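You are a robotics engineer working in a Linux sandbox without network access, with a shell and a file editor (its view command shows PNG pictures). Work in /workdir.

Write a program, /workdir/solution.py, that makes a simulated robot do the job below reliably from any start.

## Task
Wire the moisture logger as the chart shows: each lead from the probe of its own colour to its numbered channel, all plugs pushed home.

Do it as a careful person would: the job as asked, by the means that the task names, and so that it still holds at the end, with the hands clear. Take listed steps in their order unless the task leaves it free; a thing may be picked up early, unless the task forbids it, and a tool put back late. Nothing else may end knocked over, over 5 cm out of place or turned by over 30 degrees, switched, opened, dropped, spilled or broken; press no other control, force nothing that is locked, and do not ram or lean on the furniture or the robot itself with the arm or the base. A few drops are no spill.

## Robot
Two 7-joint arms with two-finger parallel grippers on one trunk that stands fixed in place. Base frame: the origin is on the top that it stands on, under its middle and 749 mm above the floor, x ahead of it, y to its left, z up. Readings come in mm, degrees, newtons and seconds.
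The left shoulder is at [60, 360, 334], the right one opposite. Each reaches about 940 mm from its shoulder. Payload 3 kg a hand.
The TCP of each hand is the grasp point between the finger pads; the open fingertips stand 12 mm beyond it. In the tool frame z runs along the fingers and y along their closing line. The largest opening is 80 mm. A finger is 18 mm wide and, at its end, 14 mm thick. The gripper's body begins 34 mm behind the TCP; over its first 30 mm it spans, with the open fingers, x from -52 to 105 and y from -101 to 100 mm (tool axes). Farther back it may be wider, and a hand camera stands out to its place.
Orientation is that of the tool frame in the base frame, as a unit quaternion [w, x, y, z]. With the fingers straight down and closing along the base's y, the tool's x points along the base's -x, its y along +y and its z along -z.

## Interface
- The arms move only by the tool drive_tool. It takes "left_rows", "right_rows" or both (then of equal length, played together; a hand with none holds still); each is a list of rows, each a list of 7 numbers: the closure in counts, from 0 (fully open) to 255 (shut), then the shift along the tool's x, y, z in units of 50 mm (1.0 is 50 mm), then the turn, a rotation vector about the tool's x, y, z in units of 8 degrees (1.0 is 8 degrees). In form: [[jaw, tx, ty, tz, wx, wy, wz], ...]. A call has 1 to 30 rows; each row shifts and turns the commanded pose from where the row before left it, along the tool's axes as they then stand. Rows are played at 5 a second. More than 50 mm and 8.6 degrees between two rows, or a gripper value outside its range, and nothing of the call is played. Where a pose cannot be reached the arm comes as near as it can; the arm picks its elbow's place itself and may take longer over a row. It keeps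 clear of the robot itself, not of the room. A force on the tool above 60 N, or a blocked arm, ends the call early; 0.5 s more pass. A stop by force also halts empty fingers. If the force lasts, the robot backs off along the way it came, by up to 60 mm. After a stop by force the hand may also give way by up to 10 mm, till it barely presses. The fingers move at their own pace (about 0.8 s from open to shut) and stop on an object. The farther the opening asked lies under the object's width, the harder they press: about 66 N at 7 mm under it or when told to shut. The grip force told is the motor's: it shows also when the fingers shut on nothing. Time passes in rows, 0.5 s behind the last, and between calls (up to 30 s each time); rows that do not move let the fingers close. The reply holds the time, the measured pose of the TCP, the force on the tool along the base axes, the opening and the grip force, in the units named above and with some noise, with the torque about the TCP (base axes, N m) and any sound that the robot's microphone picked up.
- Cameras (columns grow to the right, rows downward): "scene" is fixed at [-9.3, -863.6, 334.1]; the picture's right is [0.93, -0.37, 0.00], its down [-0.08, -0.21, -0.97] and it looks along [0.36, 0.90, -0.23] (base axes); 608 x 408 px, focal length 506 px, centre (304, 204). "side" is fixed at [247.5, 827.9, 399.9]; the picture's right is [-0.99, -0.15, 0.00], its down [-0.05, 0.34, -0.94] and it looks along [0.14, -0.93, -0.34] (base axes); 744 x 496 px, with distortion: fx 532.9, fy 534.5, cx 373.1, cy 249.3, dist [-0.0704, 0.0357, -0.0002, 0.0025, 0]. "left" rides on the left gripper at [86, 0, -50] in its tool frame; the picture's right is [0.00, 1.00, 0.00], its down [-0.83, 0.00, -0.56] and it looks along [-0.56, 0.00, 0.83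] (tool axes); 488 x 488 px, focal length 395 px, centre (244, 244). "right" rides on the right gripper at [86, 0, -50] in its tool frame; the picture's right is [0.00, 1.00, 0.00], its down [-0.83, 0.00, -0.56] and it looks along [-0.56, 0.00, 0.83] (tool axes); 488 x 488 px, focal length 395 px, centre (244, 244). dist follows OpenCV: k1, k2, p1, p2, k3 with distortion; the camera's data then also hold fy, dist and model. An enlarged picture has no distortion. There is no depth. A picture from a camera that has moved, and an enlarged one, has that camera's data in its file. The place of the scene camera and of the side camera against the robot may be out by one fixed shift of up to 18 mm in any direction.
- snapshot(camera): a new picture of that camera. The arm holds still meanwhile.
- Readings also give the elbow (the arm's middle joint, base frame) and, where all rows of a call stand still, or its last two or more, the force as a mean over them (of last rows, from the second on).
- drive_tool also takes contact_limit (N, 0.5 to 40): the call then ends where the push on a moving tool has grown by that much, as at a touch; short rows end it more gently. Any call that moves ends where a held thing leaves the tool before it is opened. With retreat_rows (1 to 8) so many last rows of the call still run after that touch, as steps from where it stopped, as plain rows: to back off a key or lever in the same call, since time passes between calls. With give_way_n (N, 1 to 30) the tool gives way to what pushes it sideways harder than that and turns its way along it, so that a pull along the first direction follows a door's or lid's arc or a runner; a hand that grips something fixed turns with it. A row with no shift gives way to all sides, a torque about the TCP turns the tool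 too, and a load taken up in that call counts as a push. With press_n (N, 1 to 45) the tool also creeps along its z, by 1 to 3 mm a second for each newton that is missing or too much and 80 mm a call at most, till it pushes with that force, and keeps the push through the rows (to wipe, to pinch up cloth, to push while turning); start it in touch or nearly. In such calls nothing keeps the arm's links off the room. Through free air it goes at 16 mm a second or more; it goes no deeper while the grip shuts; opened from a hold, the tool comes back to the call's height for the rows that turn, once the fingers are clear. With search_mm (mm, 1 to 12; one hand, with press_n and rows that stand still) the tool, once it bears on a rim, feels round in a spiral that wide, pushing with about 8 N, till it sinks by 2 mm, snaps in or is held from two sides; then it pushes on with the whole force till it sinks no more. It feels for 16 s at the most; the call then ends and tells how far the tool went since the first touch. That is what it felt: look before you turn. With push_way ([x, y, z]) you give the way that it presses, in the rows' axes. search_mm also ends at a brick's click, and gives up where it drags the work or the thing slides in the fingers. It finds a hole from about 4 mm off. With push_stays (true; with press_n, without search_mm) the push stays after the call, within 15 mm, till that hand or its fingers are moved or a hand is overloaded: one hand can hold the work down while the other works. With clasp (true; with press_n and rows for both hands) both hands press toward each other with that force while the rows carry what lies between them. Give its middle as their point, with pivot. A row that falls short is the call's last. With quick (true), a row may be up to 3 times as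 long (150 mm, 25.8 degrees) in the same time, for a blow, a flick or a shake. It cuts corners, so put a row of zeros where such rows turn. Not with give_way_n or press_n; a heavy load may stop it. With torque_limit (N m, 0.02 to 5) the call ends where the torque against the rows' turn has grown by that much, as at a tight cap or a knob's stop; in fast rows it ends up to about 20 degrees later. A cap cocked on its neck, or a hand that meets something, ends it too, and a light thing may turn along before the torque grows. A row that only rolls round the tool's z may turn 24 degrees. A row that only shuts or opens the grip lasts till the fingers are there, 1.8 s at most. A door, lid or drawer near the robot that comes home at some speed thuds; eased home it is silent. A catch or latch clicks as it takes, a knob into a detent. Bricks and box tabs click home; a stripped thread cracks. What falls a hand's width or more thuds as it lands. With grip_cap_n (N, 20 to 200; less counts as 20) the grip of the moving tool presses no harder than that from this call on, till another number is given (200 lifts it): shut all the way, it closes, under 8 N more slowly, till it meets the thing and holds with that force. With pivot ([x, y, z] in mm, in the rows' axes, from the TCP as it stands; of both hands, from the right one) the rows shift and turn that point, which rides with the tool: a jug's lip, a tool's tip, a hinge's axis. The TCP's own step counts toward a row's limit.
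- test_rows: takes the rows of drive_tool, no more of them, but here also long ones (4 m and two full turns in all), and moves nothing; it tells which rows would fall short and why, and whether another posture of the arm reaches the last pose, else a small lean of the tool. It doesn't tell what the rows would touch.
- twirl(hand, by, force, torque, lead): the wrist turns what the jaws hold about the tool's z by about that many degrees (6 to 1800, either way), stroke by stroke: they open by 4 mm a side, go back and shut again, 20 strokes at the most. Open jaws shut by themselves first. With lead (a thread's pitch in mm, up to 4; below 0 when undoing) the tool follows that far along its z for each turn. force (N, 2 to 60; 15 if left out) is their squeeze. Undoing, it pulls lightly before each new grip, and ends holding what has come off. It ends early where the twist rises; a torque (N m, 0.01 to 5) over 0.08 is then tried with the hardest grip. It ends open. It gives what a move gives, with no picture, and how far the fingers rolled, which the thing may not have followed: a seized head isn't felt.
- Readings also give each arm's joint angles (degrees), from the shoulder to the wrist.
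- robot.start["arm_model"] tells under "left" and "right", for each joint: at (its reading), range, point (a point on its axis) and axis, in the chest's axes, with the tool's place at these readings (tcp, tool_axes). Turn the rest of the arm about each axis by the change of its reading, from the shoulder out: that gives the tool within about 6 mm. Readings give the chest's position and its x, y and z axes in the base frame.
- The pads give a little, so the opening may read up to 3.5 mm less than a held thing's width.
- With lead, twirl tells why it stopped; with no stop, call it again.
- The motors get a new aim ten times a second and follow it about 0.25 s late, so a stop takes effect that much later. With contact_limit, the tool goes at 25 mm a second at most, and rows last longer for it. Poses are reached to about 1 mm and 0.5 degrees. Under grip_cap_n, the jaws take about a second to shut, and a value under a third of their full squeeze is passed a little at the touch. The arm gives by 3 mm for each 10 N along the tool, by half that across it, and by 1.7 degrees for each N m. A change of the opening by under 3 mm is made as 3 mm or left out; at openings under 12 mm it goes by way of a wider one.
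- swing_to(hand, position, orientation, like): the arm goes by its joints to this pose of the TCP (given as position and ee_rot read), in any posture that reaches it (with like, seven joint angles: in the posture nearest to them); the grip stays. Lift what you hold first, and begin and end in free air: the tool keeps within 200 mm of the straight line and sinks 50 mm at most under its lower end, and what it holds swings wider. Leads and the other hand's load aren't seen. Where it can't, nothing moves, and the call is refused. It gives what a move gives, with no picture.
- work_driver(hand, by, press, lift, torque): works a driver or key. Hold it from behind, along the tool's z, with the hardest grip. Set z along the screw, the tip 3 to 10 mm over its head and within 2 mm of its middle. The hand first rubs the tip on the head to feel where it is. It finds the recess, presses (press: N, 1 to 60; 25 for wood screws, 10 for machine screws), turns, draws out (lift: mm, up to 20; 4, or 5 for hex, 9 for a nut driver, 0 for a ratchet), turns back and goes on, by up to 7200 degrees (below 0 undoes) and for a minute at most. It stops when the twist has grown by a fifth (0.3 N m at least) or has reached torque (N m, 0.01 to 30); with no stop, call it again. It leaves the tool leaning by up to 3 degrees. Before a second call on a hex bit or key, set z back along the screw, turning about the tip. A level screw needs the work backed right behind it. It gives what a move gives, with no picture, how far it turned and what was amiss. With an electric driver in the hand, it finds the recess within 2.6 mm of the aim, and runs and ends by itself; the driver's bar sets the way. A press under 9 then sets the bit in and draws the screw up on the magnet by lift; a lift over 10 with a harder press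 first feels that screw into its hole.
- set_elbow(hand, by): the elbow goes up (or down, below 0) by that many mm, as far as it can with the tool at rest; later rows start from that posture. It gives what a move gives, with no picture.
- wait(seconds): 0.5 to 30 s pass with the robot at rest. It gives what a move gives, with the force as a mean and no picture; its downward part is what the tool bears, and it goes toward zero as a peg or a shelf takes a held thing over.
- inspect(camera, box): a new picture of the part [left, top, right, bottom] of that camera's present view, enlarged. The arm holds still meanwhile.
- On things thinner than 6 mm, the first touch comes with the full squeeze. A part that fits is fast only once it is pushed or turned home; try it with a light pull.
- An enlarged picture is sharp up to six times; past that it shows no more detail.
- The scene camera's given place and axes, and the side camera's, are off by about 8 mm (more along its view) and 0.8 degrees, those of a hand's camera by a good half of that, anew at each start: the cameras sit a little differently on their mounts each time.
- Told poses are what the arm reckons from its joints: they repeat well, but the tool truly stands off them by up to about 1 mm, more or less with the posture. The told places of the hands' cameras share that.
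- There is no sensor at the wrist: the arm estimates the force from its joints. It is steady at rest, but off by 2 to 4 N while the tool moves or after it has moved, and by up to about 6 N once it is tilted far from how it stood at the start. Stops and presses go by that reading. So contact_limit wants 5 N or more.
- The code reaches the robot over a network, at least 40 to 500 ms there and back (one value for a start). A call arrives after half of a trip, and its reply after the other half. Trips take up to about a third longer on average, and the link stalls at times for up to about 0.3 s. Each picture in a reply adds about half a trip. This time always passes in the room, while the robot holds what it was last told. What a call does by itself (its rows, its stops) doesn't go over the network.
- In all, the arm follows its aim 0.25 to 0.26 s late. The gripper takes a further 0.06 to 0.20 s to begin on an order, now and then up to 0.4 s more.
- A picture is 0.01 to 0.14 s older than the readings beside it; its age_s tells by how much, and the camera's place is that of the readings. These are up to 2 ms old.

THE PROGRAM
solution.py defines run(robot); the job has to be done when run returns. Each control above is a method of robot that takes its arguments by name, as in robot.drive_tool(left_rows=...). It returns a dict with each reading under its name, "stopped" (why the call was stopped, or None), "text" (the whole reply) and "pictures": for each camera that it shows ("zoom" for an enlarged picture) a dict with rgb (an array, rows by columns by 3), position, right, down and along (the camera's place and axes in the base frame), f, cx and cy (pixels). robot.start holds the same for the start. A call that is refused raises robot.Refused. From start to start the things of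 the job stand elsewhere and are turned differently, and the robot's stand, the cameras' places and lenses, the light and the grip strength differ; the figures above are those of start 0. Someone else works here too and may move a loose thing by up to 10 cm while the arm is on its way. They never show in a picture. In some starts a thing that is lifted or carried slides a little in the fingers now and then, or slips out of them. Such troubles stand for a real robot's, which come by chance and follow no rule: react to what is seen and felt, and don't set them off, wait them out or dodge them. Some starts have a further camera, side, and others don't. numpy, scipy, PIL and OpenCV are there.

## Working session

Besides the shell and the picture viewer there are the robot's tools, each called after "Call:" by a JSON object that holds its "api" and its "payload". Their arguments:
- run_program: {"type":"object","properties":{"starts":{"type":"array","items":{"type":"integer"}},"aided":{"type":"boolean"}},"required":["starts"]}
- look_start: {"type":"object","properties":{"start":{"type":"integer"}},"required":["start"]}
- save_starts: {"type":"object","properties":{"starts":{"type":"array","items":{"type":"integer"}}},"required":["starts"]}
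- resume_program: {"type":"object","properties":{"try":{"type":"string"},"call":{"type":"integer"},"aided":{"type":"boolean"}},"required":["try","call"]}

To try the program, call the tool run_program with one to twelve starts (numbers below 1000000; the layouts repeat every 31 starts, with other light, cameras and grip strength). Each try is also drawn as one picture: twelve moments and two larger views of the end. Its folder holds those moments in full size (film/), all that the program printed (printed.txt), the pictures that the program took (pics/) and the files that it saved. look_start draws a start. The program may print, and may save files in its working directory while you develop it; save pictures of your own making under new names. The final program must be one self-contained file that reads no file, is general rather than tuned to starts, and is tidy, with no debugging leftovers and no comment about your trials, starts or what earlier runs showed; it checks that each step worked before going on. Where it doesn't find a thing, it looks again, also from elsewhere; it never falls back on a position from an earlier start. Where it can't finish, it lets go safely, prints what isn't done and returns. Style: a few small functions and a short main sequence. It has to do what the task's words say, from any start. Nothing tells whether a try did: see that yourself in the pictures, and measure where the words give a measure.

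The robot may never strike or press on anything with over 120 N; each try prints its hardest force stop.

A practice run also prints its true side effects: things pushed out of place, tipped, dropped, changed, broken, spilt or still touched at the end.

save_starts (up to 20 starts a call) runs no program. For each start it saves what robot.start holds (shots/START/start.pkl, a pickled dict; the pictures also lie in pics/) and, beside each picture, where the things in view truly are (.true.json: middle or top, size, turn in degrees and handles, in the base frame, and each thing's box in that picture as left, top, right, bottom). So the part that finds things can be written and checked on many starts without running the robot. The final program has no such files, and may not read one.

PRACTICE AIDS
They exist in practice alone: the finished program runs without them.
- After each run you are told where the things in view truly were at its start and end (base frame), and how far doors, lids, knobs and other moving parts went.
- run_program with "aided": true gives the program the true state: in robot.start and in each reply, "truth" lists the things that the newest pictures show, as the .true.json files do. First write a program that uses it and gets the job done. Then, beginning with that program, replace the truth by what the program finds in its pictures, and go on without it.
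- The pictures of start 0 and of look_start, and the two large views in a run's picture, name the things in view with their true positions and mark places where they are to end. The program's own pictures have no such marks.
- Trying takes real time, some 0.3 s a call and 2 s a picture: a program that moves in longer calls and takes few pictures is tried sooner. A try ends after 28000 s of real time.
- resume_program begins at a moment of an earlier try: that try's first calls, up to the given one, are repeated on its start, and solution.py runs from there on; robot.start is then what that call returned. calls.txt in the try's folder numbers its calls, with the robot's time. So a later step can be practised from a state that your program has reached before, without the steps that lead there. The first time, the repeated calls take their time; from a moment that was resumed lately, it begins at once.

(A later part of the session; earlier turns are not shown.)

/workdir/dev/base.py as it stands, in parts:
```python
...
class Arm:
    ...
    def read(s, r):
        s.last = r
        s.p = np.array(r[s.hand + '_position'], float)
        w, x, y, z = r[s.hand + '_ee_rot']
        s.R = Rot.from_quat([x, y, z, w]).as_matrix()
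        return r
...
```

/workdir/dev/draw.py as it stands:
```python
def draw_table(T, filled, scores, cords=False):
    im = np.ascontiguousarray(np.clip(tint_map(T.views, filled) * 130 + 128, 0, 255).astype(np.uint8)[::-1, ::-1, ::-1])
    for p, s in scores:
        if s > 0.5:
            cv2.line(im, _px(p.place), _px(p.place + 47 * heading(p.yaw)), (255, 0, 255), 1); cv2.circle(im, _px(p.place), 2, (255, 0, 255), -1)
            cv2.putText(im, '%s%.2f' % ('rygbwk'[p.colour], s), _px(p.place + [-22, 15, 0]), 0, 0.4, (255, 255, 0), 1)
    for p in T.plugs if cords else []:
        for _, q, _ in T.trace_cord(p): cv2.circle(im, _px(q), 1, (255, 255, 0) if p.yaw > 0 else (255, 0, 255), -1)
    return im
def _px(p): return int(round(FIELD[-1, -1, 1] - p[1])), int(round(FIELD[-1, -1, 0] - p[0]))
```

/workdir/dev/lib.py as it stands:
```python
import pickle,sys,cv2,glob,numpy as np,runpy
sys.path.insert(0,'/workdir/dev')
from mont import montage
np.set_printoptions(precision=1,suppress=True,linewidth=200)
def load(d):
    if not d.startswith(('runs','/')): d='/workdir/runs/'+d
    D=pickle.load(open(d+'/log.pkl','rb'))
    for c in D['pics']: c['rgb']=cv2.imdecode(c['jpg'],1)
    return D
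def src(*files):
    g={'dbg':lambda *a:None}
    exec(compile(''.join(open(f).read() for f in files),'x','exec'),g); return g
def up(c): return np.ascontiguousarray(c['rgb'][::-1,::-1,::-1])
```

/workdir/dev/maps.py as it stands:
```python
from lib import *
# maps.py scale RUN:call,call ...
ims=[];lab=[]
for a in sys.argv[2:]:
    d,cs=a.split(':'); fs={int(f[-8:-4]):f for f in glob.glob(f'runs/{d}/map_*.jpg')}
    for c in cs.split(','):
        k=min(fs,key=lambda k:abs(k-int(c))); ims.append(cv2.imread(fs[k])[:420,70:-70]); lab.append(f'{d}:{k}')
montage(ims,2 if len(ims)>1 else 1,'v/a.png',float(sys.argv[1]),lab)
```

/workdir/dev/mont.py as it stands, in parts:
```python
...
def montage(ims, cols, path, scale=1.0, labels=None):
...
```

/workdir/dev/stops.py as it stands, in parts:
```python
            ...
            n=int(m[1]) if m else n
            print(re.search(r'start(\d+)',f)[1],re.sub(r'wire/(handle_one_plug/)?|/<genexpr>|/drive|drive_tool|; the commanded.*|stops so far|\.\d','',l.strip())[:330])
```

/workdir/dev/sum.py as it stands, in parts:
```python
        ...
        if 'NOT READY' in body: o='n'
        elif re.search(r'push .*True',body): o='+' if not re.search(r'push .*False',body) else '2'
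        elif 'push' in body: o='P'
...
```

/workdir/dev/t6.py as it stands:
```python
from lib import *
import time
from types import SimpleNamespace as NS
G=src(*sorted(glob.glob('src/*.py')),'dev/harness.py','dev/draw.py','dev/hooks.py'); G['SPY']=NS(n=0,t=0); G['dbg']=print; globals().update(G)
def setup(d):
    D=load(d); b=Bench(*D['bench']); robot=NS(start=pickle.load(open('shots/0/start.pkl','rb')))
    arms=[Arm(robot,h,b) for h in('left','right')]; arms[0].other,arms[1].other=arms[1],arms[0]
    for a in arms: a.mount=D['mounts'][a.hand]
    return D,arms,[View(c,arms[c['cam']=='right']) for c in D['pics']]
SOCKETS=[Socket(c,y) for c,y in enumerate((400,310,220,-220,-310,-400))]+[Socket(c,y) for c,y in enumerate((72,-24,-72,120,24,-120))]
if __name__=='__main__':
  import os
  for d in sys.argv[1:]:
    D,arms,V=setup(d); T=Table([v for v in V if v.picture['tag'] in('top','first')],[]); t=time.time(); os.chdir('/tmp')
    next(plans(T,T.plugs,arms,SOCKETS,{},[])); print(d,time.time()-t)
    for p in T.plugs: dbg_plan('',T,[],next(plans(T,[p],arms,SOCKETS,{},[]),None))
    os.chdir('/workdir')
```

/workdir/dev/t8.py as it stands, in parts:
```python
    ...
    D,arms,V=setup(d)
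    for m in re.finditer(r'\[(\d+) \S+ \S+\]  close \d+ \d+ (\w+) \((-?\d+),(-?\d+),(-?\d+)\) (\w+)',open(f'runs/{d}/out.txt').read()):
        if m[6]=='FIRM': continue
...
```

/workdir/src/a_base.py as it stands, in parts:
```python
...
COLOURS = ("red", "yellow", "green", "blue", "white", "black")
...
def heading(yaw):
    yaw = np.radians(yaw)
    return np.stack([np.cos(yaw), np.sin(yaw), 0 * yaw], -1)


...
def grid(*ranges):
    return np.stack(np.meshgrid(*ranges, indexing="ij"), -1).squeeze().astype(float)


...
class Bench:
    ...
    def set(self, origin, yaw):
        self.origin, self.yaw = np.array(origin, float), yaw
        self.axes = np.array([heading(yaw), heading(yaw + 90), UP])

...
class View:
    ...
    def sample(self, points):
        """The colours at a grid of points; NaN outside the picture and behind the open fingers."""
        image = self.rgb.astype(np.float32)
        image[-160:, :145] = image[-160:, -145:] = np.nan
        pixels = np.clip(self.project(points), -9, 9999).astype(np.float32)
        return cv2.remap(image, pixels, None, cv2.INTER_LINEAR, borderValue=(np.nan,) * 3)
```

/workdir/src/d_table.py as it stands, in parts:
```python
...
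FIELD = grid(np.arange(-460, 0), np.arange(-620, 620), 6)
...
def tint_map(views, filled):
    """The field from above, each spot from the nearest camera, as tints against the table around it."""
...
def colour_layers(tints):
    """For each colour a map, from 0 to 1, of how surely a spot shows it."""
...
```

```bash
cd /workdir && cat > dev/t9.py <<'E'
from t6 import *
import re
# collect aligned crops (rgb + tints) of every close-looked plug
out=[]
for f in sorted(glob.glob('runs/015_*/out.txt')):
    d=f.split('/')[1]; D,arms,V=setup(d); seen=set()
    txt=open(f).read()
    for m in re.finditer(r'\[(\d+) \S+ \S+\]  close \d+ \d+ (\w+) \((-?\d+),(-?\d+),(-?\d+)\) (\w+)',txt):
        t=D['tables'][int(m[1])]
        if t['views'][-1] in seen: continue
        seen.add(t['views'][-1])
        filled=[min(SOCKETS,key=lambda s:abs(s.y-f[1])) for f in t['filled']]
        vs=[V[i] for i in t['views']]; tm=tint_map(vs,filled)
        place=np.array([int(m[3]),int(m[4]),6.]); yaw=float(m[5])
        g=grid(np.arange(-45,46),np.arange(-60,61)); pts=place+g[...,1:]*heading(yaw)-g[...,:1]*heading(yaw+90)
        s=pts-FIELD[0,0]
        tt=np.stack([ndimage.map_coordinates(tm[...,k],[s[...,0],s[...,1]],order=1) for k in range(3)],-1)
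        out.append(dict(run=d,call=int(m[1]),col=COLOURS.index(m[2]),grip=m[6],place=place,yaw=yaw,tints=tt,rgb=np.nan_to_num(vs[-1].sample(pts)).astype(np.uint8),view=t['views'][-1],after=txt[m.end():].split('] plan')[0]))
pickle.dump(out,open('dev/crops.pkl','wb')); print(len(out))
E
time python3 dev/t9.py; cat > /tmp/a.py <<'E'
import sys; sys.path.insert(0,'/workdir/dev')
from t6 import *
C=pickle.load(open('dev/crops.pkl','rb'))
want=[(1,277),(1,547),(1,716),(1,866),(2,116),(2,246),(2,373),(2,503),(2,608),(2,778),(7,461),(7,486),(13,380),(13,432),(13,590),(9,279),(9,383),(9,614)]
ims=[];lab=[]
for c in C:
    if (int(c['run'][9:]),c['call']) in want:
        L=colour_layers(c['tints']); im=cv2.resize(c['rgb'][...,::-1],None,fx=2.6,fy=2.6,interpolation=cv2.INTER_CUBIC)
        for k,col in((5,(255,0,255)),):
            cs,_=cv2.findContours((cv2.resize(L[k],im.shape[1::-1])>0.7).astype(np.uint8),cv2.RETR_LIST,cv2.CHAIN_APPROX_NONE); cv2.drawContours(im,cs,-1,col,1)
        ims.append(im); lab.append(f"{c['run'][9:]}:{c['call']}")
montage(ims,6,'v/a.png',1,lab)
E
python3 /tmp/a.py
```

```text
364
real	1m31.589s
user	1m35.256s
sys	0m1.351s
```

View /workdir/v/a.png

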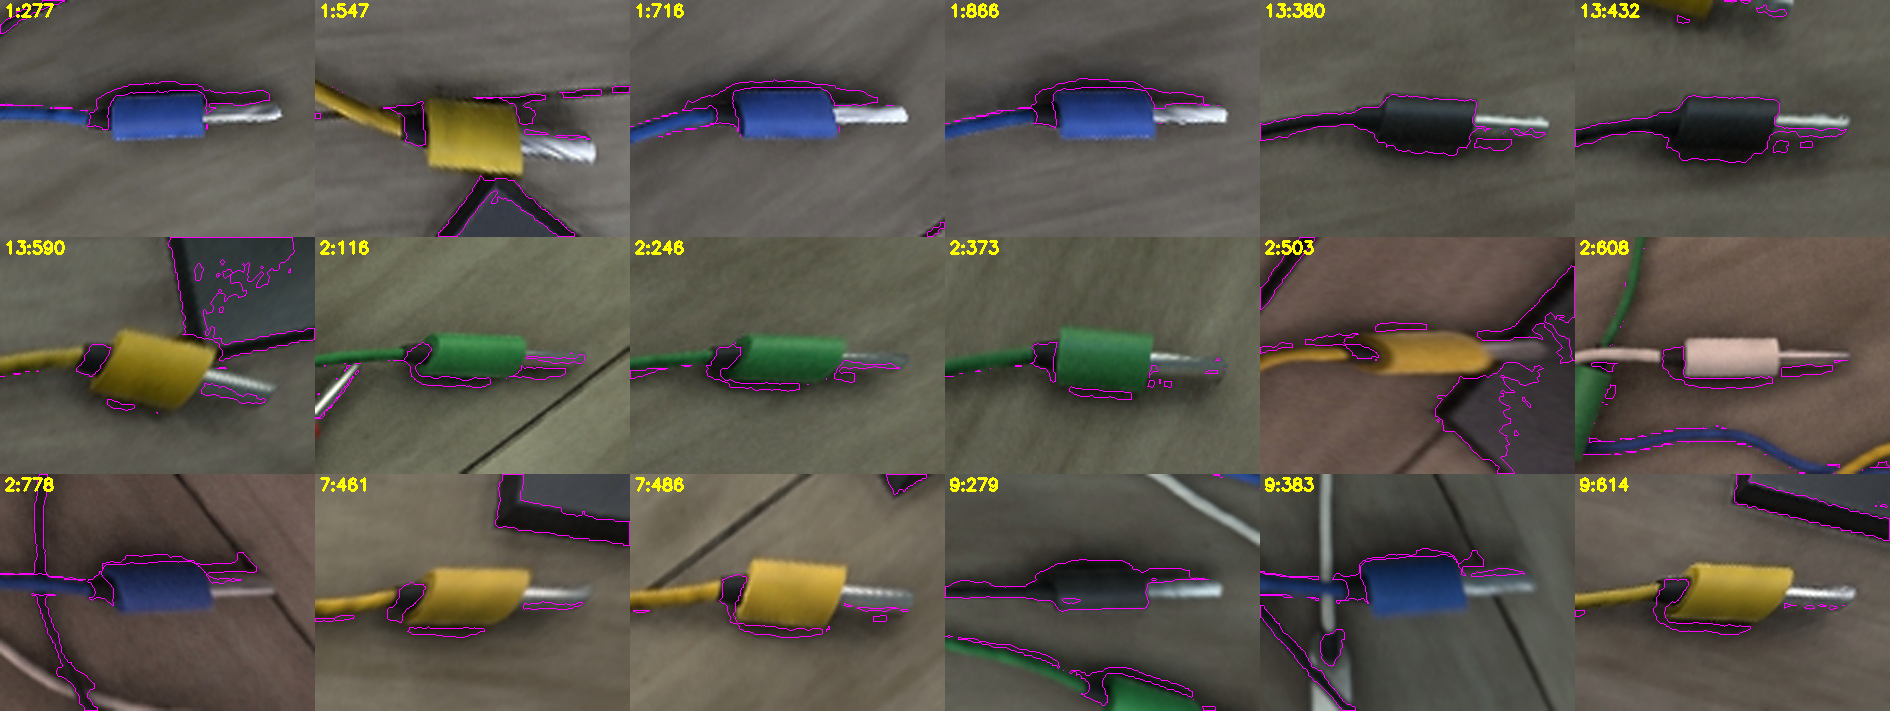

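```bash
cd /workdir && cat > /tmp/a.py <<'E'
import sys; sys.path.insert(0,'/workdir/dev')
from t6 import *
import re
C=pickle.load(open('dev/crops.pkl','rb'))
ims=[];lab=[];last=None
for c in C:
    a=c['after']
    if 'push' in a and not re.search(r'push .*True',a):
        if last!=c['run']: D=load(c['run']); last=c['run']
        s=re.sub(r'\[\d+ \d+s p\d+\] +','',a); s=re.sub(r'\s+',' ',s)
        print(c['run'][9:],c['call'],'rygbwk'[c['col']],c['yaw'],s.split('back')[0])
        ps=[int(x)+1 for x in re.findall(r'p(\d+)\] +(?:took|push)',a)]
        row=[cv2.resize(c['rgb'][...,::-1],(240,180))]+[cv2.resize(D['pics'][p]['rgb'][110:400,124:364,::-1],(149,180),interpolation=cv2.INTER_AREA) for p in (ps[0],ps[-1])]
        ims.append(np.hstack(row)); lab.append(f"{c['run'][9:]}:{c['call']}")
montage(ims,3,'v/a.png',1.15,lab)
E
python3 /tmp/a.py
```

```text
0 140 g 68.0  right lean 8 flip 0 cost 0.9 -> (-65,220) sock 220 took [0.2 0.3 0.5] 12.5 push [-8.7 0.2 0.7] False push [-7.5 0.7 0.1] False 
0 197 w 61.0  right lean 16 flip 0 cost 1.1 -> (-59,24) sock 24 took [-0.3 0.3 0.6] 12.5 push [-10. 0.3 0.6] False push [-9.5 0.6 0.6] False 
0 371 r -122.0  right lean 8 flip 180 cost 1.6 -> (-59,72) sock 72 took [ 0.2 -0.7 0.8] 12.5 push [-15. 0.9 1.6] False push [-8.9 0.5 0.8] False 
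0 567 r -14.0  left lean -16 flip 0 cost 0.3 -> (-59,400) sock 400 took [-0. -0.4 0.8] 12.5 push [-10.6 -0.2 0.3] False push [-10. 0.2 0.7] False 
0 937 k -97.0  right lean 16 flip 180 cost 0.9 -> (-59,-400) sock -400 took [-0. 0.9 0.9] 12.5 push [-6.5 0.3 0.7] False push [-5.7 1. -0.5] False 
1 960 b -31.0  right lean 8 flip 180 cost 0.3 -> (-59,-219) sock -219 took [0.2 0.4 0.2] 13.0 push [-26.7 -0. 2.5] False push [-25.8 -0.6 2.1] False 
11 222 g 28.0  right lean 8 flip 0 cost 0.8 -> (-65,220) sock 220 took [ 0.5 -0.6 0.6] 12.6 push [-5.5 -0. -0.7] False push [-5. 0.3 -0.3] False 
12 303 g -21.0  left lean 8 flip 180 cost 1.7 -> (-65,-72) sock -72 took [-0.2 -0.3 0.5] 12.7 push [-22.9 -1.1 3.3] False push [-21.3 -1.8 2.8] False 
2 659 g -45.0  left lean 8 flip 180 cost 0.8 -> (-65,-72) sock -72 took [-0.1 -0. 0.8] 12.9 push [-25.3 5.6 0.7] False push [-15.7 5. -1.3] False 
2 830 g -34.0  left lean 8 flip 180 cost 0.3 -> (-59,-72) sock -72 took [-0.2 0.4 0.6] 12.8 push [-22.8 -0.9 7.2] False push [-22.3 0.8 1.2] False 
2 917 g 14.0  left lean 16 flip 0 cost 1.1 -> (-65,-72) sock -72 took [0.5 0.2 0.8] 12.8 push [-23.4 5.4 -3.3] False push [-20.2 7.2 -4.2] False 
4 571 r 115.0  left lean 16 flip 180 cost 0.8 -> (-59,400) sock 400 took [0. 0.5 0.5] 12.7 push [-9.1 -0.9 0.4] False push [-9.5 -1.9 -0.1] False 
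6 463 g -91.0  left lean 16 flip 0 cost 0.7 -> (-65,-72) sock -72 took [ 0.1 -0.4 1.3] 12.6 push [-3.1 -0.2 0.8] False push [-2.6 0.7 -0. ] False 
6 707 k -112.0  right lean 0 flip 180 cost 0.7 -> (-59,-400) sock -400 took [-0. 0.4 1. ] 12.4 push [-21.2 -0.2 2. ] False push [-20.8 -0.1 1.8] False 
7 666 k -154.0  left lean 16 flip 180 cost 0.7 -> (-59,-120) sock -120 took [ 0.2 -0.4 0.6] 12.7 push [-19. -0.5 1.2] False push [-18. -0.9 1.6] False 
```

View /workdir/v/a.png

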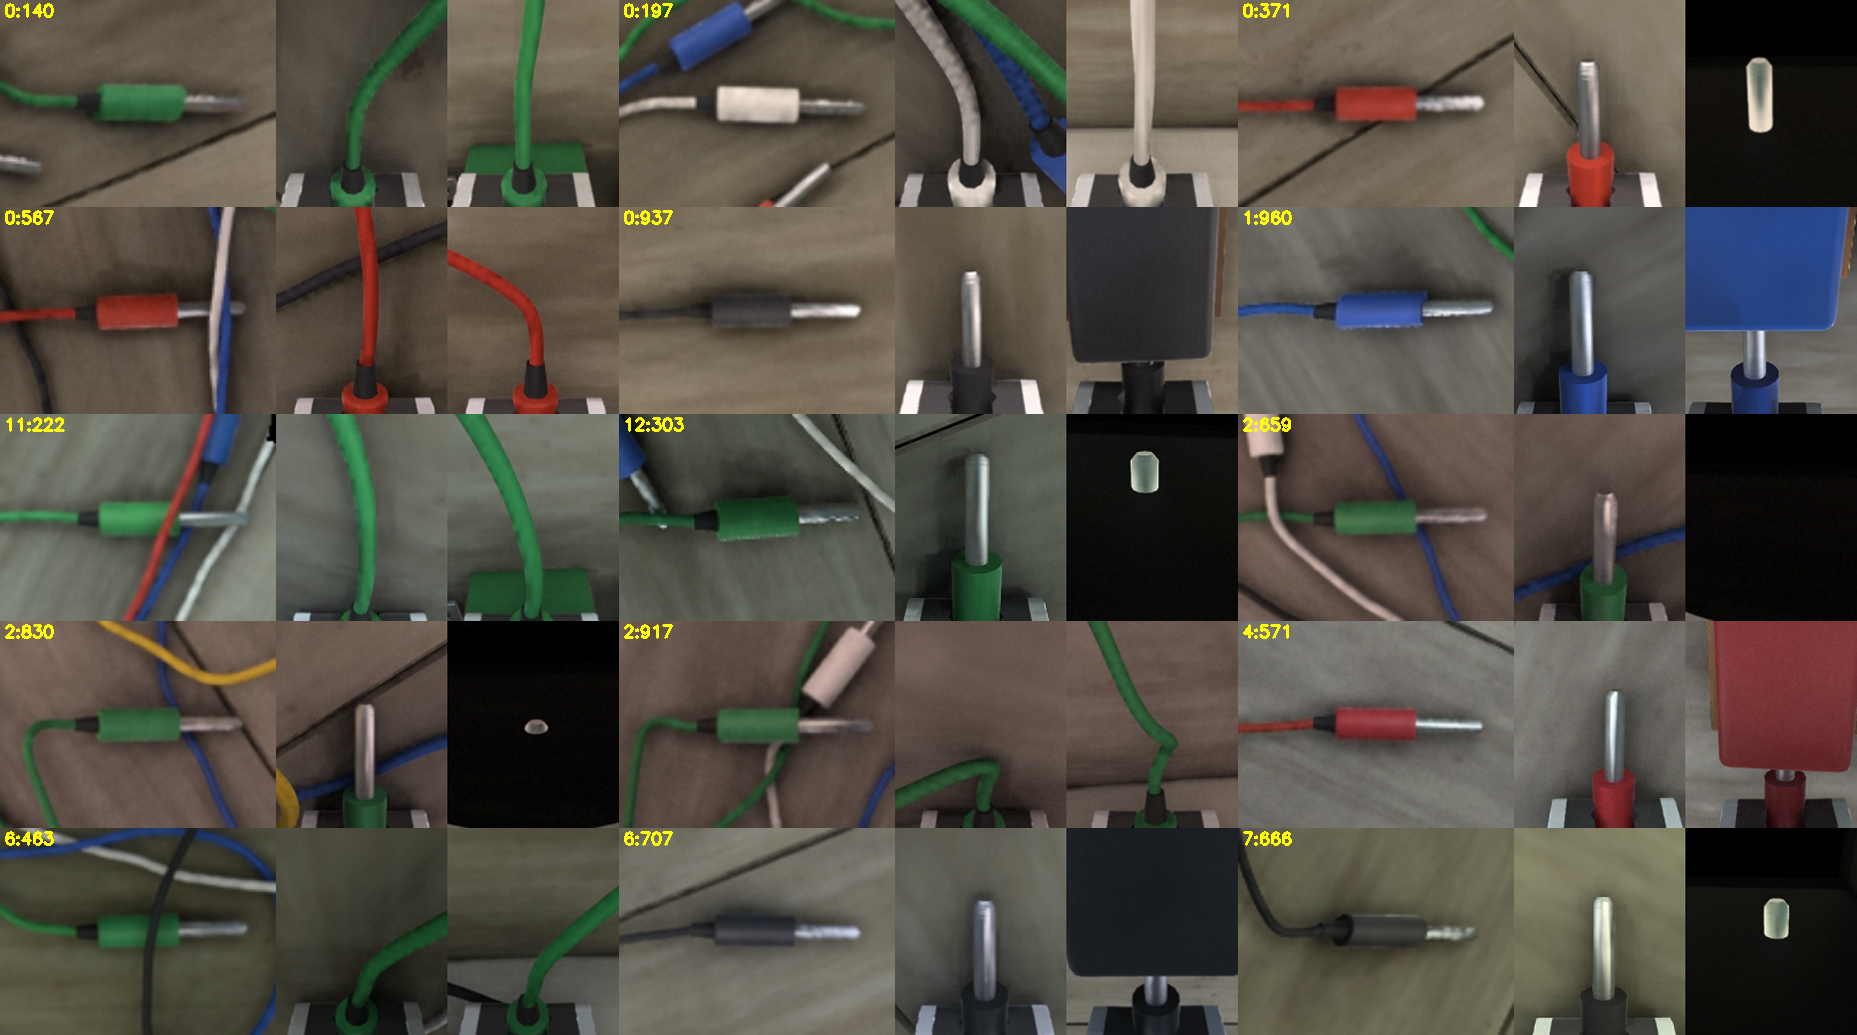

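```bash
cd /workdir && t(){ awk -v a=$2 -v b=$3 '$1>=a && $1<=b' runs/015_start$1/trace.txt | grep push | sed -E 's/wire\/handle_one_plug\/carry_out\///; s/drive_tool //; s/joint=\S+//' | cut -c1-420; echo; }; t 0 140 160; t 0 567 587;  t 1 960 980; t 6 707 727; t 7 666 686; t 2 830 850
```

```text
150 233.7 right push_home/move/<genexpr>/drive posit=[396.6,231.5,45.7] ft_fo=[-0.9,-0.6,-0.6] grip_=12.5 
151 243.8 right push_home/push/drive posit=[426.1,235.1,46.3] ft_fo=[-2.1,-1.3,-0.4] grip_=12.5  the right tool went since the first touch: [9.2, 0.9, 0.6] stopped in row 2 (right hand): it sank and bears again, or is held from two sides; the commanded pose is now the measured one
152 243.8 snapshot None push_home/dbg_snap  pic 31
153 245.1 right push_home/move/<genexpr>/drive posit=[426.3,235.0,45.6] ft_fo=[-1.0,-0.9,-0.6] grip_=12.5 
154 252.9 right push_home/push/drive posit=[427.2,235.7,45.7] ft_fo=[1.6,-0.3,-1.8] grip_=12.5  the right tool went since the first touch: [0.9, 0.8, 0.2] stopped in row 2 (right hand): it sank and bears again, or is held from two sides; the commanded pose is now the measured one
155 252.9 snapshot None push_home/dbg_snap  pic 32
156 254.7 right push_home/move/<genexpr>/drive posit=[394.5,232.6,45.5] ft_fo=[0.1,-1.9,-1.0] grip_=12.5 

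577 1228.3 left push_home/move/<genexpr>/drive posit=[380.1,410.6,46.7] ft_fo=[-0.7,0.0,1.8] grip_=12.5 
578 1235.6 left push_home/push/drive posit=[408.5,414.1,47.1] ft_fo=[-1.9,-0.4,3.3] grip_=12.5  the left tool went since the first touch: [9.5, 1.2, 0.8] stopped in row 2 (left hand): it sank and bears again, or is held from two sides; the commanded pose is now the measured one
579 1235.6 snapshot None push_home/dbg_snap  pic 121
580 1236.7 left push_home/move/<genexpr>/drive posit=[408.4,414.3,46.8] ft_fo=[-0.5,1.5,2.1] grip_=12.5 
581 1243.1 left push_home/push/drive posit=[409.1,414.6,47.5] ft_fo=[-2.0,0.7,1.7] grip_=12.5  the left tool went since the first touch: [0.6, 0.4, 0.5] stopped in row 2 (left hand): it sank and bears again, or is held from two sides; the commanded pose is now the measured one
582 1243.1 snapshot None push_home/dbg_snap  pic 122
583 1244.6 left push_home/move/<genexpr>/drive posit=[379.6,411.3,47.6] ft_fo=[-0.3,-0.1,3.4] grip_=12.5 

970 1974.6 right push_home/move/<genexpr>/drive posit=[246.2,-68.6,49.5] ft_fo=[1.5,0.3,1.5] grip_=13.0 
971 1980.8 right push_home/push/drive posit=[255.2,-78.1,52.4] ft_fo=[-0.7,2.4,1.0] grip_=13.0  the right tool went since the first touch: [4.6, -5.1, 2.1] stopped in row 2 (right hand): it sank and bears again, or is held from two sides; the commanded pose is now the measured one
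972 1980.8 snapshot None push_home/dbg_snap  pic 195
973 1981.6 right push_home/move/<genexpr>/drive posit=[255.2,-78.4,52.5] ft_fo=[-2.1,0.6,6.9] grip_=13.0 
974 1988.4 right push_home/push/drive posit=[255.4,-79.1,52.0] ft_fo=[0.4,0.7,-0.4] grip_=13.0  the right tool went since the first touch: [0.3, -0.4, -0.5] stopped in row 2 (right hand): it sank and bears again, or is held from two sides; the commanded pose is now the measured one
975 1988.4 snapshot None push_home/dbg_snap  pic 196
976 1989.4 right push_home/move/<genexpr>/drive posit=[246.8,-68.8,51.9] ft_fo=[2.0,-1.6,1.0] grip_=13.0 

717 1415.8 right push_home/move/<genexpr>/drive posit=[435.4,-427.6,49.2] ft_fo=[1.5,0.6,0.7] grip_=12.4 
718 1421.8 right push_home/push/drive posit=[452.5,-426.9,50.5] ft_fo=[0.5,1.0,0.5] grip_=12.4  the right tool went since the first touch: [7.1, 0.2, 1.8] stopped in row 2 (right hand): it sank and bears again, or is held from two sides; the commanded pose is now the measured one
719 1421.8 snapshot None push_home/dbg_snap  pic 139
720 1422.7 right push_home/move/<genexpr>/drive posit=[452.5,-426.9,50.5] ft_fo=[-1.8,1.8,5.5] grip_=12.4 
721 1430.2 right push_home/push/drive posit=[452.9,-426.8,50.3] ft_fo=[0.6,0.2,0.9] grip_=12.4  the right tool went since the first touch: [0.4, 0.2, -0.2] stopped in row 2 (right hand): it sank and bears again, or is held from two sides; the commanded pose is now the measured one
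722 1430.2 snapshot None push_home/dbg_snap  pic 140
723 1431.3 right push_home/move/<genexpr>/drive posit=[434.8,-426.9,50.5] ft_fo=[1.5,0.6,1.1] grip_=12.4 

677 1307.3 left push_home/move/<genexpr>/drive posit=[437.9,-216.4,49.3] ft_fo=[1.0,0.7,-0.4] grip_=12.7 
678 1310.9 left push_home/push/drive posit=[458.1,-215.4,49.8] ft_fo=[0.6,-0.1,0.3] grip_=12.7  the left tool went since the first touch: [7.3, 0.8, 0.0] stopped in row 2 (left hand): it sank and bears again, or is held from two sides; the commanded pose is now the measured one
679 1310.9 snapshot None push_home/dbg_snap  pic 131
680 1311.8 left push_home/move/<genexpr>/drive posit=[458.1,-215.4,49.9] ft_fo=[-1.1,0.8,1.7] grip_=12.7 
681 1328.9 left push_home/push/drive posit=[459.1,-215.8,50.2] ft_fo=[-13.1,15.5,1.0] grip_=12.7  the left tool went since the first touch: [0.9, -0.4, 0.2]
682 1328.9 snapshot None push_home/dbg_snap  pic 132
683 1330.2 left push_home/move/<genexpr>/drive posit=[459.0,-215.9,50.0] ft_fo=[32.8,-2.0,-10.8] grip_=12.7 

840 1666.8 left push_home/move/<genexpr>/drive posit=[428.6,-162.8,48.7] ft_fo=[-1.1,-0.1,1.0] grip_=12.8 
841 1681.3 left push_home/push/drive posit=[444.2,-164.1,57.0] ft_fo=[-2.5,-0.6,0.4] grip_=12.8  the left tool went since the first touch: [6.3, -0.5, 8.7] stopped in row 2 (left hand): it sank and bears again, or is held from two sides; the commanded pose is now the measured one
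842 1681.3 snapshot None push_home/dbg_snap  pic 167
843 1682.5 left push_home/move/<genexpr>/drive posit=[444.3,-163.6,52.2] ft_fo=[-4.8,2.4,3.5] grip_=12.8 
844 1690.1 left push_home/push/drive posit=[444.7,-162.4,51.0] ft_fo=[-1.4,0.4,-1.1] grip_=12.8  the left tool went since the first touch: [0.4, 1.1, -1.0] stopped in row 2 (left hand): it sank and bears again, or is held from two sides; the commanded pose is now the measured one
845 1690.1 snapshot None push_home/dbg_snap  pic 168
846 1691.5 left push_home/move/<genexpr>/drive posit=[428.7,-162.2,51.8] ft_fo=[-1.0,0.5,-0.5] grip_=12.7 
```

```bash
cd /workdir && cat > dev/pushes.py <<'E'
import sys,glob,re,numpy as np
for f in sorted(glob.glob(f'/workdir/runs/{sys.argv[1]}/out.txt'),key=lambda f:int(re.search(r'start(\d+)',f)[1])):
    txt=open(f).read(); tr={int(l.split()[0]):l for l in open(f.replace('out.txt','trace.txt')) if l[0].isdigit()}
    yaw=np.radians(float(re.findall(r'right \d+ .*\] (\S+)\n',txt)[-1])); o=[]
    for blk in txt.split(']  close ')[1:]:
        head=blk.split('\n')[0]; body=blk.split('] plan')[0]; s=''
        for m in re.finditer(r'\[(\d+) .*push \[(.*)\] (\w+)',body):
            e=np.array(m[2].split(),float); w=re.search(r'first touch: \[(.*?)\]',tr[int(m[1])])
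            w=np.array(w[1].split(','),float)@[np.cos(yaw),np.sin(yaw),0] if w else np.nan
            s+=('%.0f>'%(e[0]-w) if not s else ',')+'%.0f'%e[0]+('*' if m[3]=='True' else '')
        if s: o.append(re.sub(r'.*lean (\S+) flip (\d).*',r'\1/\2:',head).replace('/0','').replace('/1','f')+s+'z%.1f'%e[2])
    print(re.search(r'start(\d+)',f)[1],'|',*o)
E
python3 dev/pushes.py '015_*'
```

```text
0 | 8:-18>-9,-8z0.1 16:-19>-10,-10z0.6 0f:-17>-7,2*z0.4 8f:-18>-10,1*z0.8 8f:-20>-19,0*z0.0 8f:-18>-15,-9z0.8 16:-19>-12,0*z0.6 16:-18>-10,1*z0.6 -16:-20>-11,-10z0.7 8:-19>-11,0*z0.4 -16:-19>-5,1*z0.8 16f:-17>-6,-6z-0.5 0f:-17>-9,4*z1.3
1 | 8:-18>-1*z0.4 16:-17>1*z0.7 8:-19>0*z0.5 8f:-21>-13,1*z-1.4 8f:-19>-4,1*z-0.1 8f:-20>-1*z0.2 8f:-19>-9,2*z-1.2 16f:-16>-8,3*z0.3 -16:-18>1*z0.0 -16:-19>-1*z0.0 8f:-19>-1*z0.6 8f:-34>-27,-26z2.1
2 | 16:-15>3*z0.2 -16:-17>4*z0.9 16:-26>3*z0.0 8f:-30>-2*z-0.1 16:-19>-1*z-0.0 16:-12>6*z0.0 16:-12>6*z0.3 8f:-30>-25,-16z-1.3 16f:-17>2*z-0.8 -16:-22>-3*z-0.1 8:-19>-0*z-0.7 8f:-29>-23,-22z1.2 16:-29>-23,-20z-4.2 16f:-17>1*z-0.3
4 | 16:-15>3*z0.5 8:-18>0*z0.5 16:-32>-24,-1*z1.7 16:-18>-1*z0.7 16:-17>-6,2*z0.3 16:-28>-20,2*z0.4 16:-14>5*z0.4 16f:-18>-9,-10z-0.1 16:-14>-6,5*z0.0 16:-18>1*z0.9 16f:-19>-9,1*z-0.4
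6 | 0f:-20>-2*z0.2 8:-26>1*z0.4 -16:-18>0*z0.6 16f:-17>0*z0.7 16:-26>2*z0.9 8f:-17>1*z0.4 16:-16>2*z0.6 16:-19>-3,-3z-0.0 8f:-18>1*z0.1 16:-5>8*z0.4 8:-10>3*z0.4 0f:-28>-21,-21z1.8 0:-15>1*z0.1 8:-19>-1*z0.1
7 | 8f:-13>0*z0.0 8f:-12>0*z0.2 -16:-29>-0*z0.3 16:-12>-0*z0.5 8f:-11>0*z0.1 16:-14>5*z-0.2 16:-15>6*z0.1 -16:-18>-0*z0.1 8:-29>0*z-0.9 0:-19>-0*z0.4 16:-10>2*z-0.1 16f:-26>-19,-18z1.6 8f:-19>-1*z0.7
8 | 16:-10>4*z0.2 16:-8>5*z0.2 8f:-16>3*z-0.3 -16:-32>1*z-2.3 16:-9>4*z-0.4 8:-10>3*z0.1 16f:-17>1*z-0.2 16:-27>3*z0.0 16f:-19>-1*z-0.2 8:-19>-0*z-0.3 8f:-18>0*z0.1 8f:-17>0*z-0.3
9 | 8:-19>-9,1*z0.6 16:-14>3,5*z0.1 0:-26>2*z0.3 16:-19>0*z0.3 8f:-19>-1*z0.7 8f:-17>1*z-0.4 16:-18>1*z0.9 -16:-18>1*z0.5 16f:-20>-11,-0*z0.8
10 | 8f:-19>2*z0.5 0:-19>2*z-0.6 8:-17>4*z0.6 0:-22>-1*z-1.9 16:-28>-9,15*z-1.9 8f:-20>3*z-1.1 16f:-10>9*z0.3 8f:-19>1*z0.1
11 | 0:-17>2*z-0.3 8:-30>-6,-5z-0.3 16f:-20>-7,15*z-0.5 8:-18>2*z0.3 16:-28>-21,10*z-0.6 0:-19>-14,17*z-1.7 16:-12>-3,9*z-0.6 16:-17>2*z0.2 0f:-18>1*z-0.5 16:-15>4*z0.1 0:-9>11*z-0.3 8f:-19>0*z0.3
12 | 16:-17>1*z0.4 0f:-19>0*z0.5 8f:-26>-3,1*z0.8 8f:-30>-23,-21z2.8 8:-17>-8,2*z-0.1 8f:-19>-9,-2*z0.3 16:-16>2*z-0.1 8:-17>2*z0.5 8f:-18>-1*z0.9 16:-18>-8,1*z0.2 16:-13>-3,6*z-0.2 -16:-18>-6,0*z0.4
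13 | 8:-18>2*z0.6 16:-20>-1*z0.5 0f:-17>1*z0.1 16:-19>1*z-0.2 8f:-20>2*z2.7 16:-18>2*z0.5 8f:-19>-0*z0.4 -16:-25>4*z-0.1 0:-20>-0*z-0.2 16:-16>4*z-0.1 16:-24>-16,9*z-1.0 8:-19>0*z0.1
```

```bash
cd /workdir && cat dev/stops.py; python3 dev/stops.py 015 | cut -c1-230
```

```text
import sys,glob,re
for f in sorted(glob.glob(f'/workdir/runs/{sys.argv[1]}_*/trace.txt')):
    n=0; prev=''
    for l in open(f):
        m=re.search(r'stops so far: (\d+)',l)
        if m and int(m[1])>n or 'leant' in l or 'thud' in l or 'blocked' in l:
            n=int(m[1]) if m else n
            print(re.search(r'start(\d+)',f)[1],re.sub(r'wire/(handle_one_plug/)?|/<genexpr>|/drive|drive_tool|; the commanded.*|stops so far|\.\d','',l.strip())[:330])
1 696 1477 swing_to right survey/look_with_either/look/look_from/swing/swing_once posit=[111,17,344] ft_fo=[2,0,0] grip_=79 joint=[95,-12,-20,128,13,92,29] heard: thud
11 470 949  right survey/look_with_either/look/look_from/swing/rise/move posit=[337,226,160] ft_fo=[8,2,-8] grip_=46 joint=[93,30,-27,109,-6,39,82] : 1, the hardest at 109 N stopped in row 4 (right hand): the force on the tool pas
11 471 953  right survey/look_with_either/look/look_from/swing/rise/move posit=[353,222,172] ft_fo=[8,5,-14] grip_=46 joint=[91,29,-27,109,-8,38,81] : 2, the hardest at 109 N stopped in row 6 (right hand): the force on the tool pa
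11 472 957  right survey/look_with_either/look/look_from/swing/rise/move posit=[362,220,179] ft_fo=[6,6,-12] grip_=46 joint=[91,28,-27,109,-9,38,82] : 3, the hardest at 109 N stopped in row 5 (right hand): the force on the tool pa
11 473 960  right survey/look_with_either/look/look_from/swing/rise/move posit=[362,210,196] ft_fo=[0,1,4] grip_=46 joint=[91,25,-28,111,-11,38,83] : 4, the hardest at 109 N stopped in row 5 (right hand): the force on the tool pas
13 203 361  right carry_out/take/move posit=[314,-173,8] ft_fo=[-1,-1,2] grip_=20 joint=[35,19,0,166,-1,-5,-18] : 1, the hardest at 60 N stopped in row 6 (right hand): the force on the tool passed its limit at 60 N (the readings a
13 923 1877  left is_home/move posit=[451,-138,109] ft_fo=[-1,1,2] grip_=22 joint=[60,29,-7,115,-20,25,68] : 2, the hardest at 101 N stopped in row 6 (left hand): the force on the tool passed its limit at 101 N (the readings are f
4 577 1069  left carry_out/take/move posit=[218,134,7] ft_fo=[0,-0,-0] grip_=20 joint=[53,16,0,164,-19,15,0] : 1, the hardest at 60 N stopped in row 5 (left hand): the force on the tool passed its limit at 60 N (the readings are f
4 919 1840  left survey/look_with_either/look/look_from/swing/rise/move posit=[332,-193,334] ft_fo=[1,0,0] grip_=16 joint=[62,11,1,103,-0,65,-11] heard: thud : 1, the hardest at 60 N
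4 1030 2057  right survey/look_with_either/look/look_from/swing/rise/move posit=[380,-319,333] ft_fo=[0,-0,-1] grip_=22 joint=[14,-30,-6,145,-2,80,2] heard: thud : 1, the hardest at 60 N
8 455 836  left carry_out/lay_down/move posit=[276,13,90] ft_fo=[0,-0,2] grip_=0 joint=[60,7,-2,154,0,18,66] heard: thud stopped in row 12 (left hand): the held thing left the tool
9 597 1116  right carry_out/take/set_fingers posit=[341,122,20] ft_fo=[2,3,7] grip_=41 joint=[57,34,2,123,-2,22,69] : 1, the hardest at 60 N stopped in row 1 (right hand): the force on the tool passed its limit at 60 N (the readin
```

```bash
cd /workdir && cat > dev/tr.sh <<'E'
#!/bin/sh
awk -v a=$2 -v b=$3 '$1>=a && $1<=b' /workdir/runs/$1/trace.txt | sed -E 's/wire\/(handle_one_plug\/)?//; s/drive_tool //; s/\/<genexpr>|\/drive|; the commanded.*|look_with_either\/|look_from\/|carry_out\/|\.[0-9]//g; s/stops so far[^N]*N//' | cut -c1-${4:-230}
E
sh dev/tr.sh 015_start11 462 476; sh dev/tr.sh 015_start13 920 925;  sh dev/tr.sh 015_start13 200 205; python3 dev/maps.py 0.8 015_start11:461,480,700,900 015_start13:880 015_start12:700
```

```text
462 930 right take/move posit=[353,257,19] ft_fo=[1,-0,6] grip_=45 joint=[72,46,-8,105,-9,12,37]
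463 931 right take/set_fingers posit=[352,257,19] ft_fo=[1,0,4] grip_=32 joint=[73,46,-8,105,-10,12,37]
464 931 snapshot None take/dbg_snap  pic 92
465 938 right lay_down/move posit=[308,240,83] ft_fo=[4,1,-1] grip_=32 joint=[94,39,-26,106,-2,34,84] stopped in row 14 (right hand): the force on the tool changed by as much as was asked
466 941 right lay_down/move posit=[305,240,20] ft_fo=[0,1,1] grip_=32 joint=[92,47,-23,104,-0,29,85]
467 941 snapshot None lay_down/dbg_snap  pic 93
468 943 right let_go/set_fingers posit=[305,240,20] ft_fo=[0,1,1] grip_=46 joint=[92,47,-23,104,-0,29,85]
469 947 right let_go/move posit=[309,239,103] ft_fo=[9,2,-3] grip_=46 joint=[94,37,-26,107,-3,35,84]
470 949 right survey/look/swing/rise/move posit=[337,226,160] ft_fo=[8,2,-8] grip_=46 joint=[93,30,-27,109,-6,39,82]  stopped in row 4 (right hand): the force on the tool passed its limit at 109 N (the readings are from after the 
471 953 right survey/look/swing/rise/move posit=[353,222,172] ft_fo=[8,5,-14] grip_=46 joint=[91,29,-27,109,-8,38,81]  stopped in row 6 (right hand): the force on the tool passed its limit at 71 N (the readings are from after the 
472 957 right survey/look/swing/rise/move posit=[362,220,179] ft_fo=[6,6,-12] grip_=46 joint=[91,28,-27,109,-9,38,82]  stopped in row 5 (right hand): the force on the tool passed its limit at 71 N (the readings are from after the 
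473 960 right survey/look/swing/rise/move posit=[362,210,196] ft_fo=[0,1,4] grip_=46 joint=[91,25,-28,111,-11,38,83]  stopped in row 5 (right hand): the force on the tool passed its limit at 75 N (the readings are from after the s
474 964 swing_to right survey/look/swing/swing_once posit=[246,100,336] ft_fo=[1,-0,0] grip_=43 joint=[66,-3,2,120,-2,72,-18] 
475 965 right survey/look/set_fingers posit=[246,100,336] ft_fo=[1,-0,0] grip_=79 joint=[66,-3,2,120,-2,72,-18] 
476 965 snapshot None survey/look/look_from  pic 94
920 1872 left is_home/let_go/move posit=[454,-90,63] ft_fo=[-0,-0,0] grip_=22 joint=[61,31,-11,122,-18,17,65]  stopped in row 2 (left hand): the force on the tool changed by as much as was asked
921 1874 left is_home/approach/swing/rise/move posit=[453,-89,335] ft_fo=[0,-0,-0] grip_=22 joint=[59,3,-8,116,-14,51,56] 
922 1875 swing_to left is_home/approach/swing/swing_once posit=[451,-138,335] ft_fo=[-0,-0,0] grip_=22 joint=[60,9,-6,108,-14,52,59] 
923 1877 left is_home/move posit=[451,-138,109] ft_fo=[-1,1,2] grip_=22 joint=[60,29,-7,115,-20,25,68]  stopped in row 6 (left hand): the force on the tool passed its limit at 101 N (the readings are from after the stop)
924 1879 left is_home/approach/swing/rise/move posit=[452,-138,335] ft_fo=[1,0,0] grip_=22 joint=[58,9,-4,108,-14,52,59] 
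925 1881 swing_to left is_home/approach/swing/swing_once posit=[377,-195,335] ft_fo=[0,0,0] grip_=22 joint=[61,13,0,101,-8,61,62] 
200 354 test_rows right get_ready/can_move  every row is in reach
201 356 right take/move posit=[314,-174,90] ft_fo=[-0,-1,0] grip_=20 joint=[34,-3,1,170,0,13,-19]
202 359 right take/move posit=[314,-174,19] ft_fo=[0,-1,-0] grip_=20 joint=[35,16,0,167,-1,-3,-18]
203 361 right take/move posit=[314,-173,8] ft_fo=[-1,-1,2] grip_=20 joint=[35,19,0,166,-1,-5,-18]  stopped in row 6 (right hand): the force on the tool passed its limit at 60 N (the readings are from after the stop)
204 362 right take/set_fingers posit=[314,-173,8] ft_fo=[-1,-1,2] grip_=12 joint=[35,19,0,166,-1,-5,-18] 
205 362 snapshot None take/dbg_snap  pic 40
```

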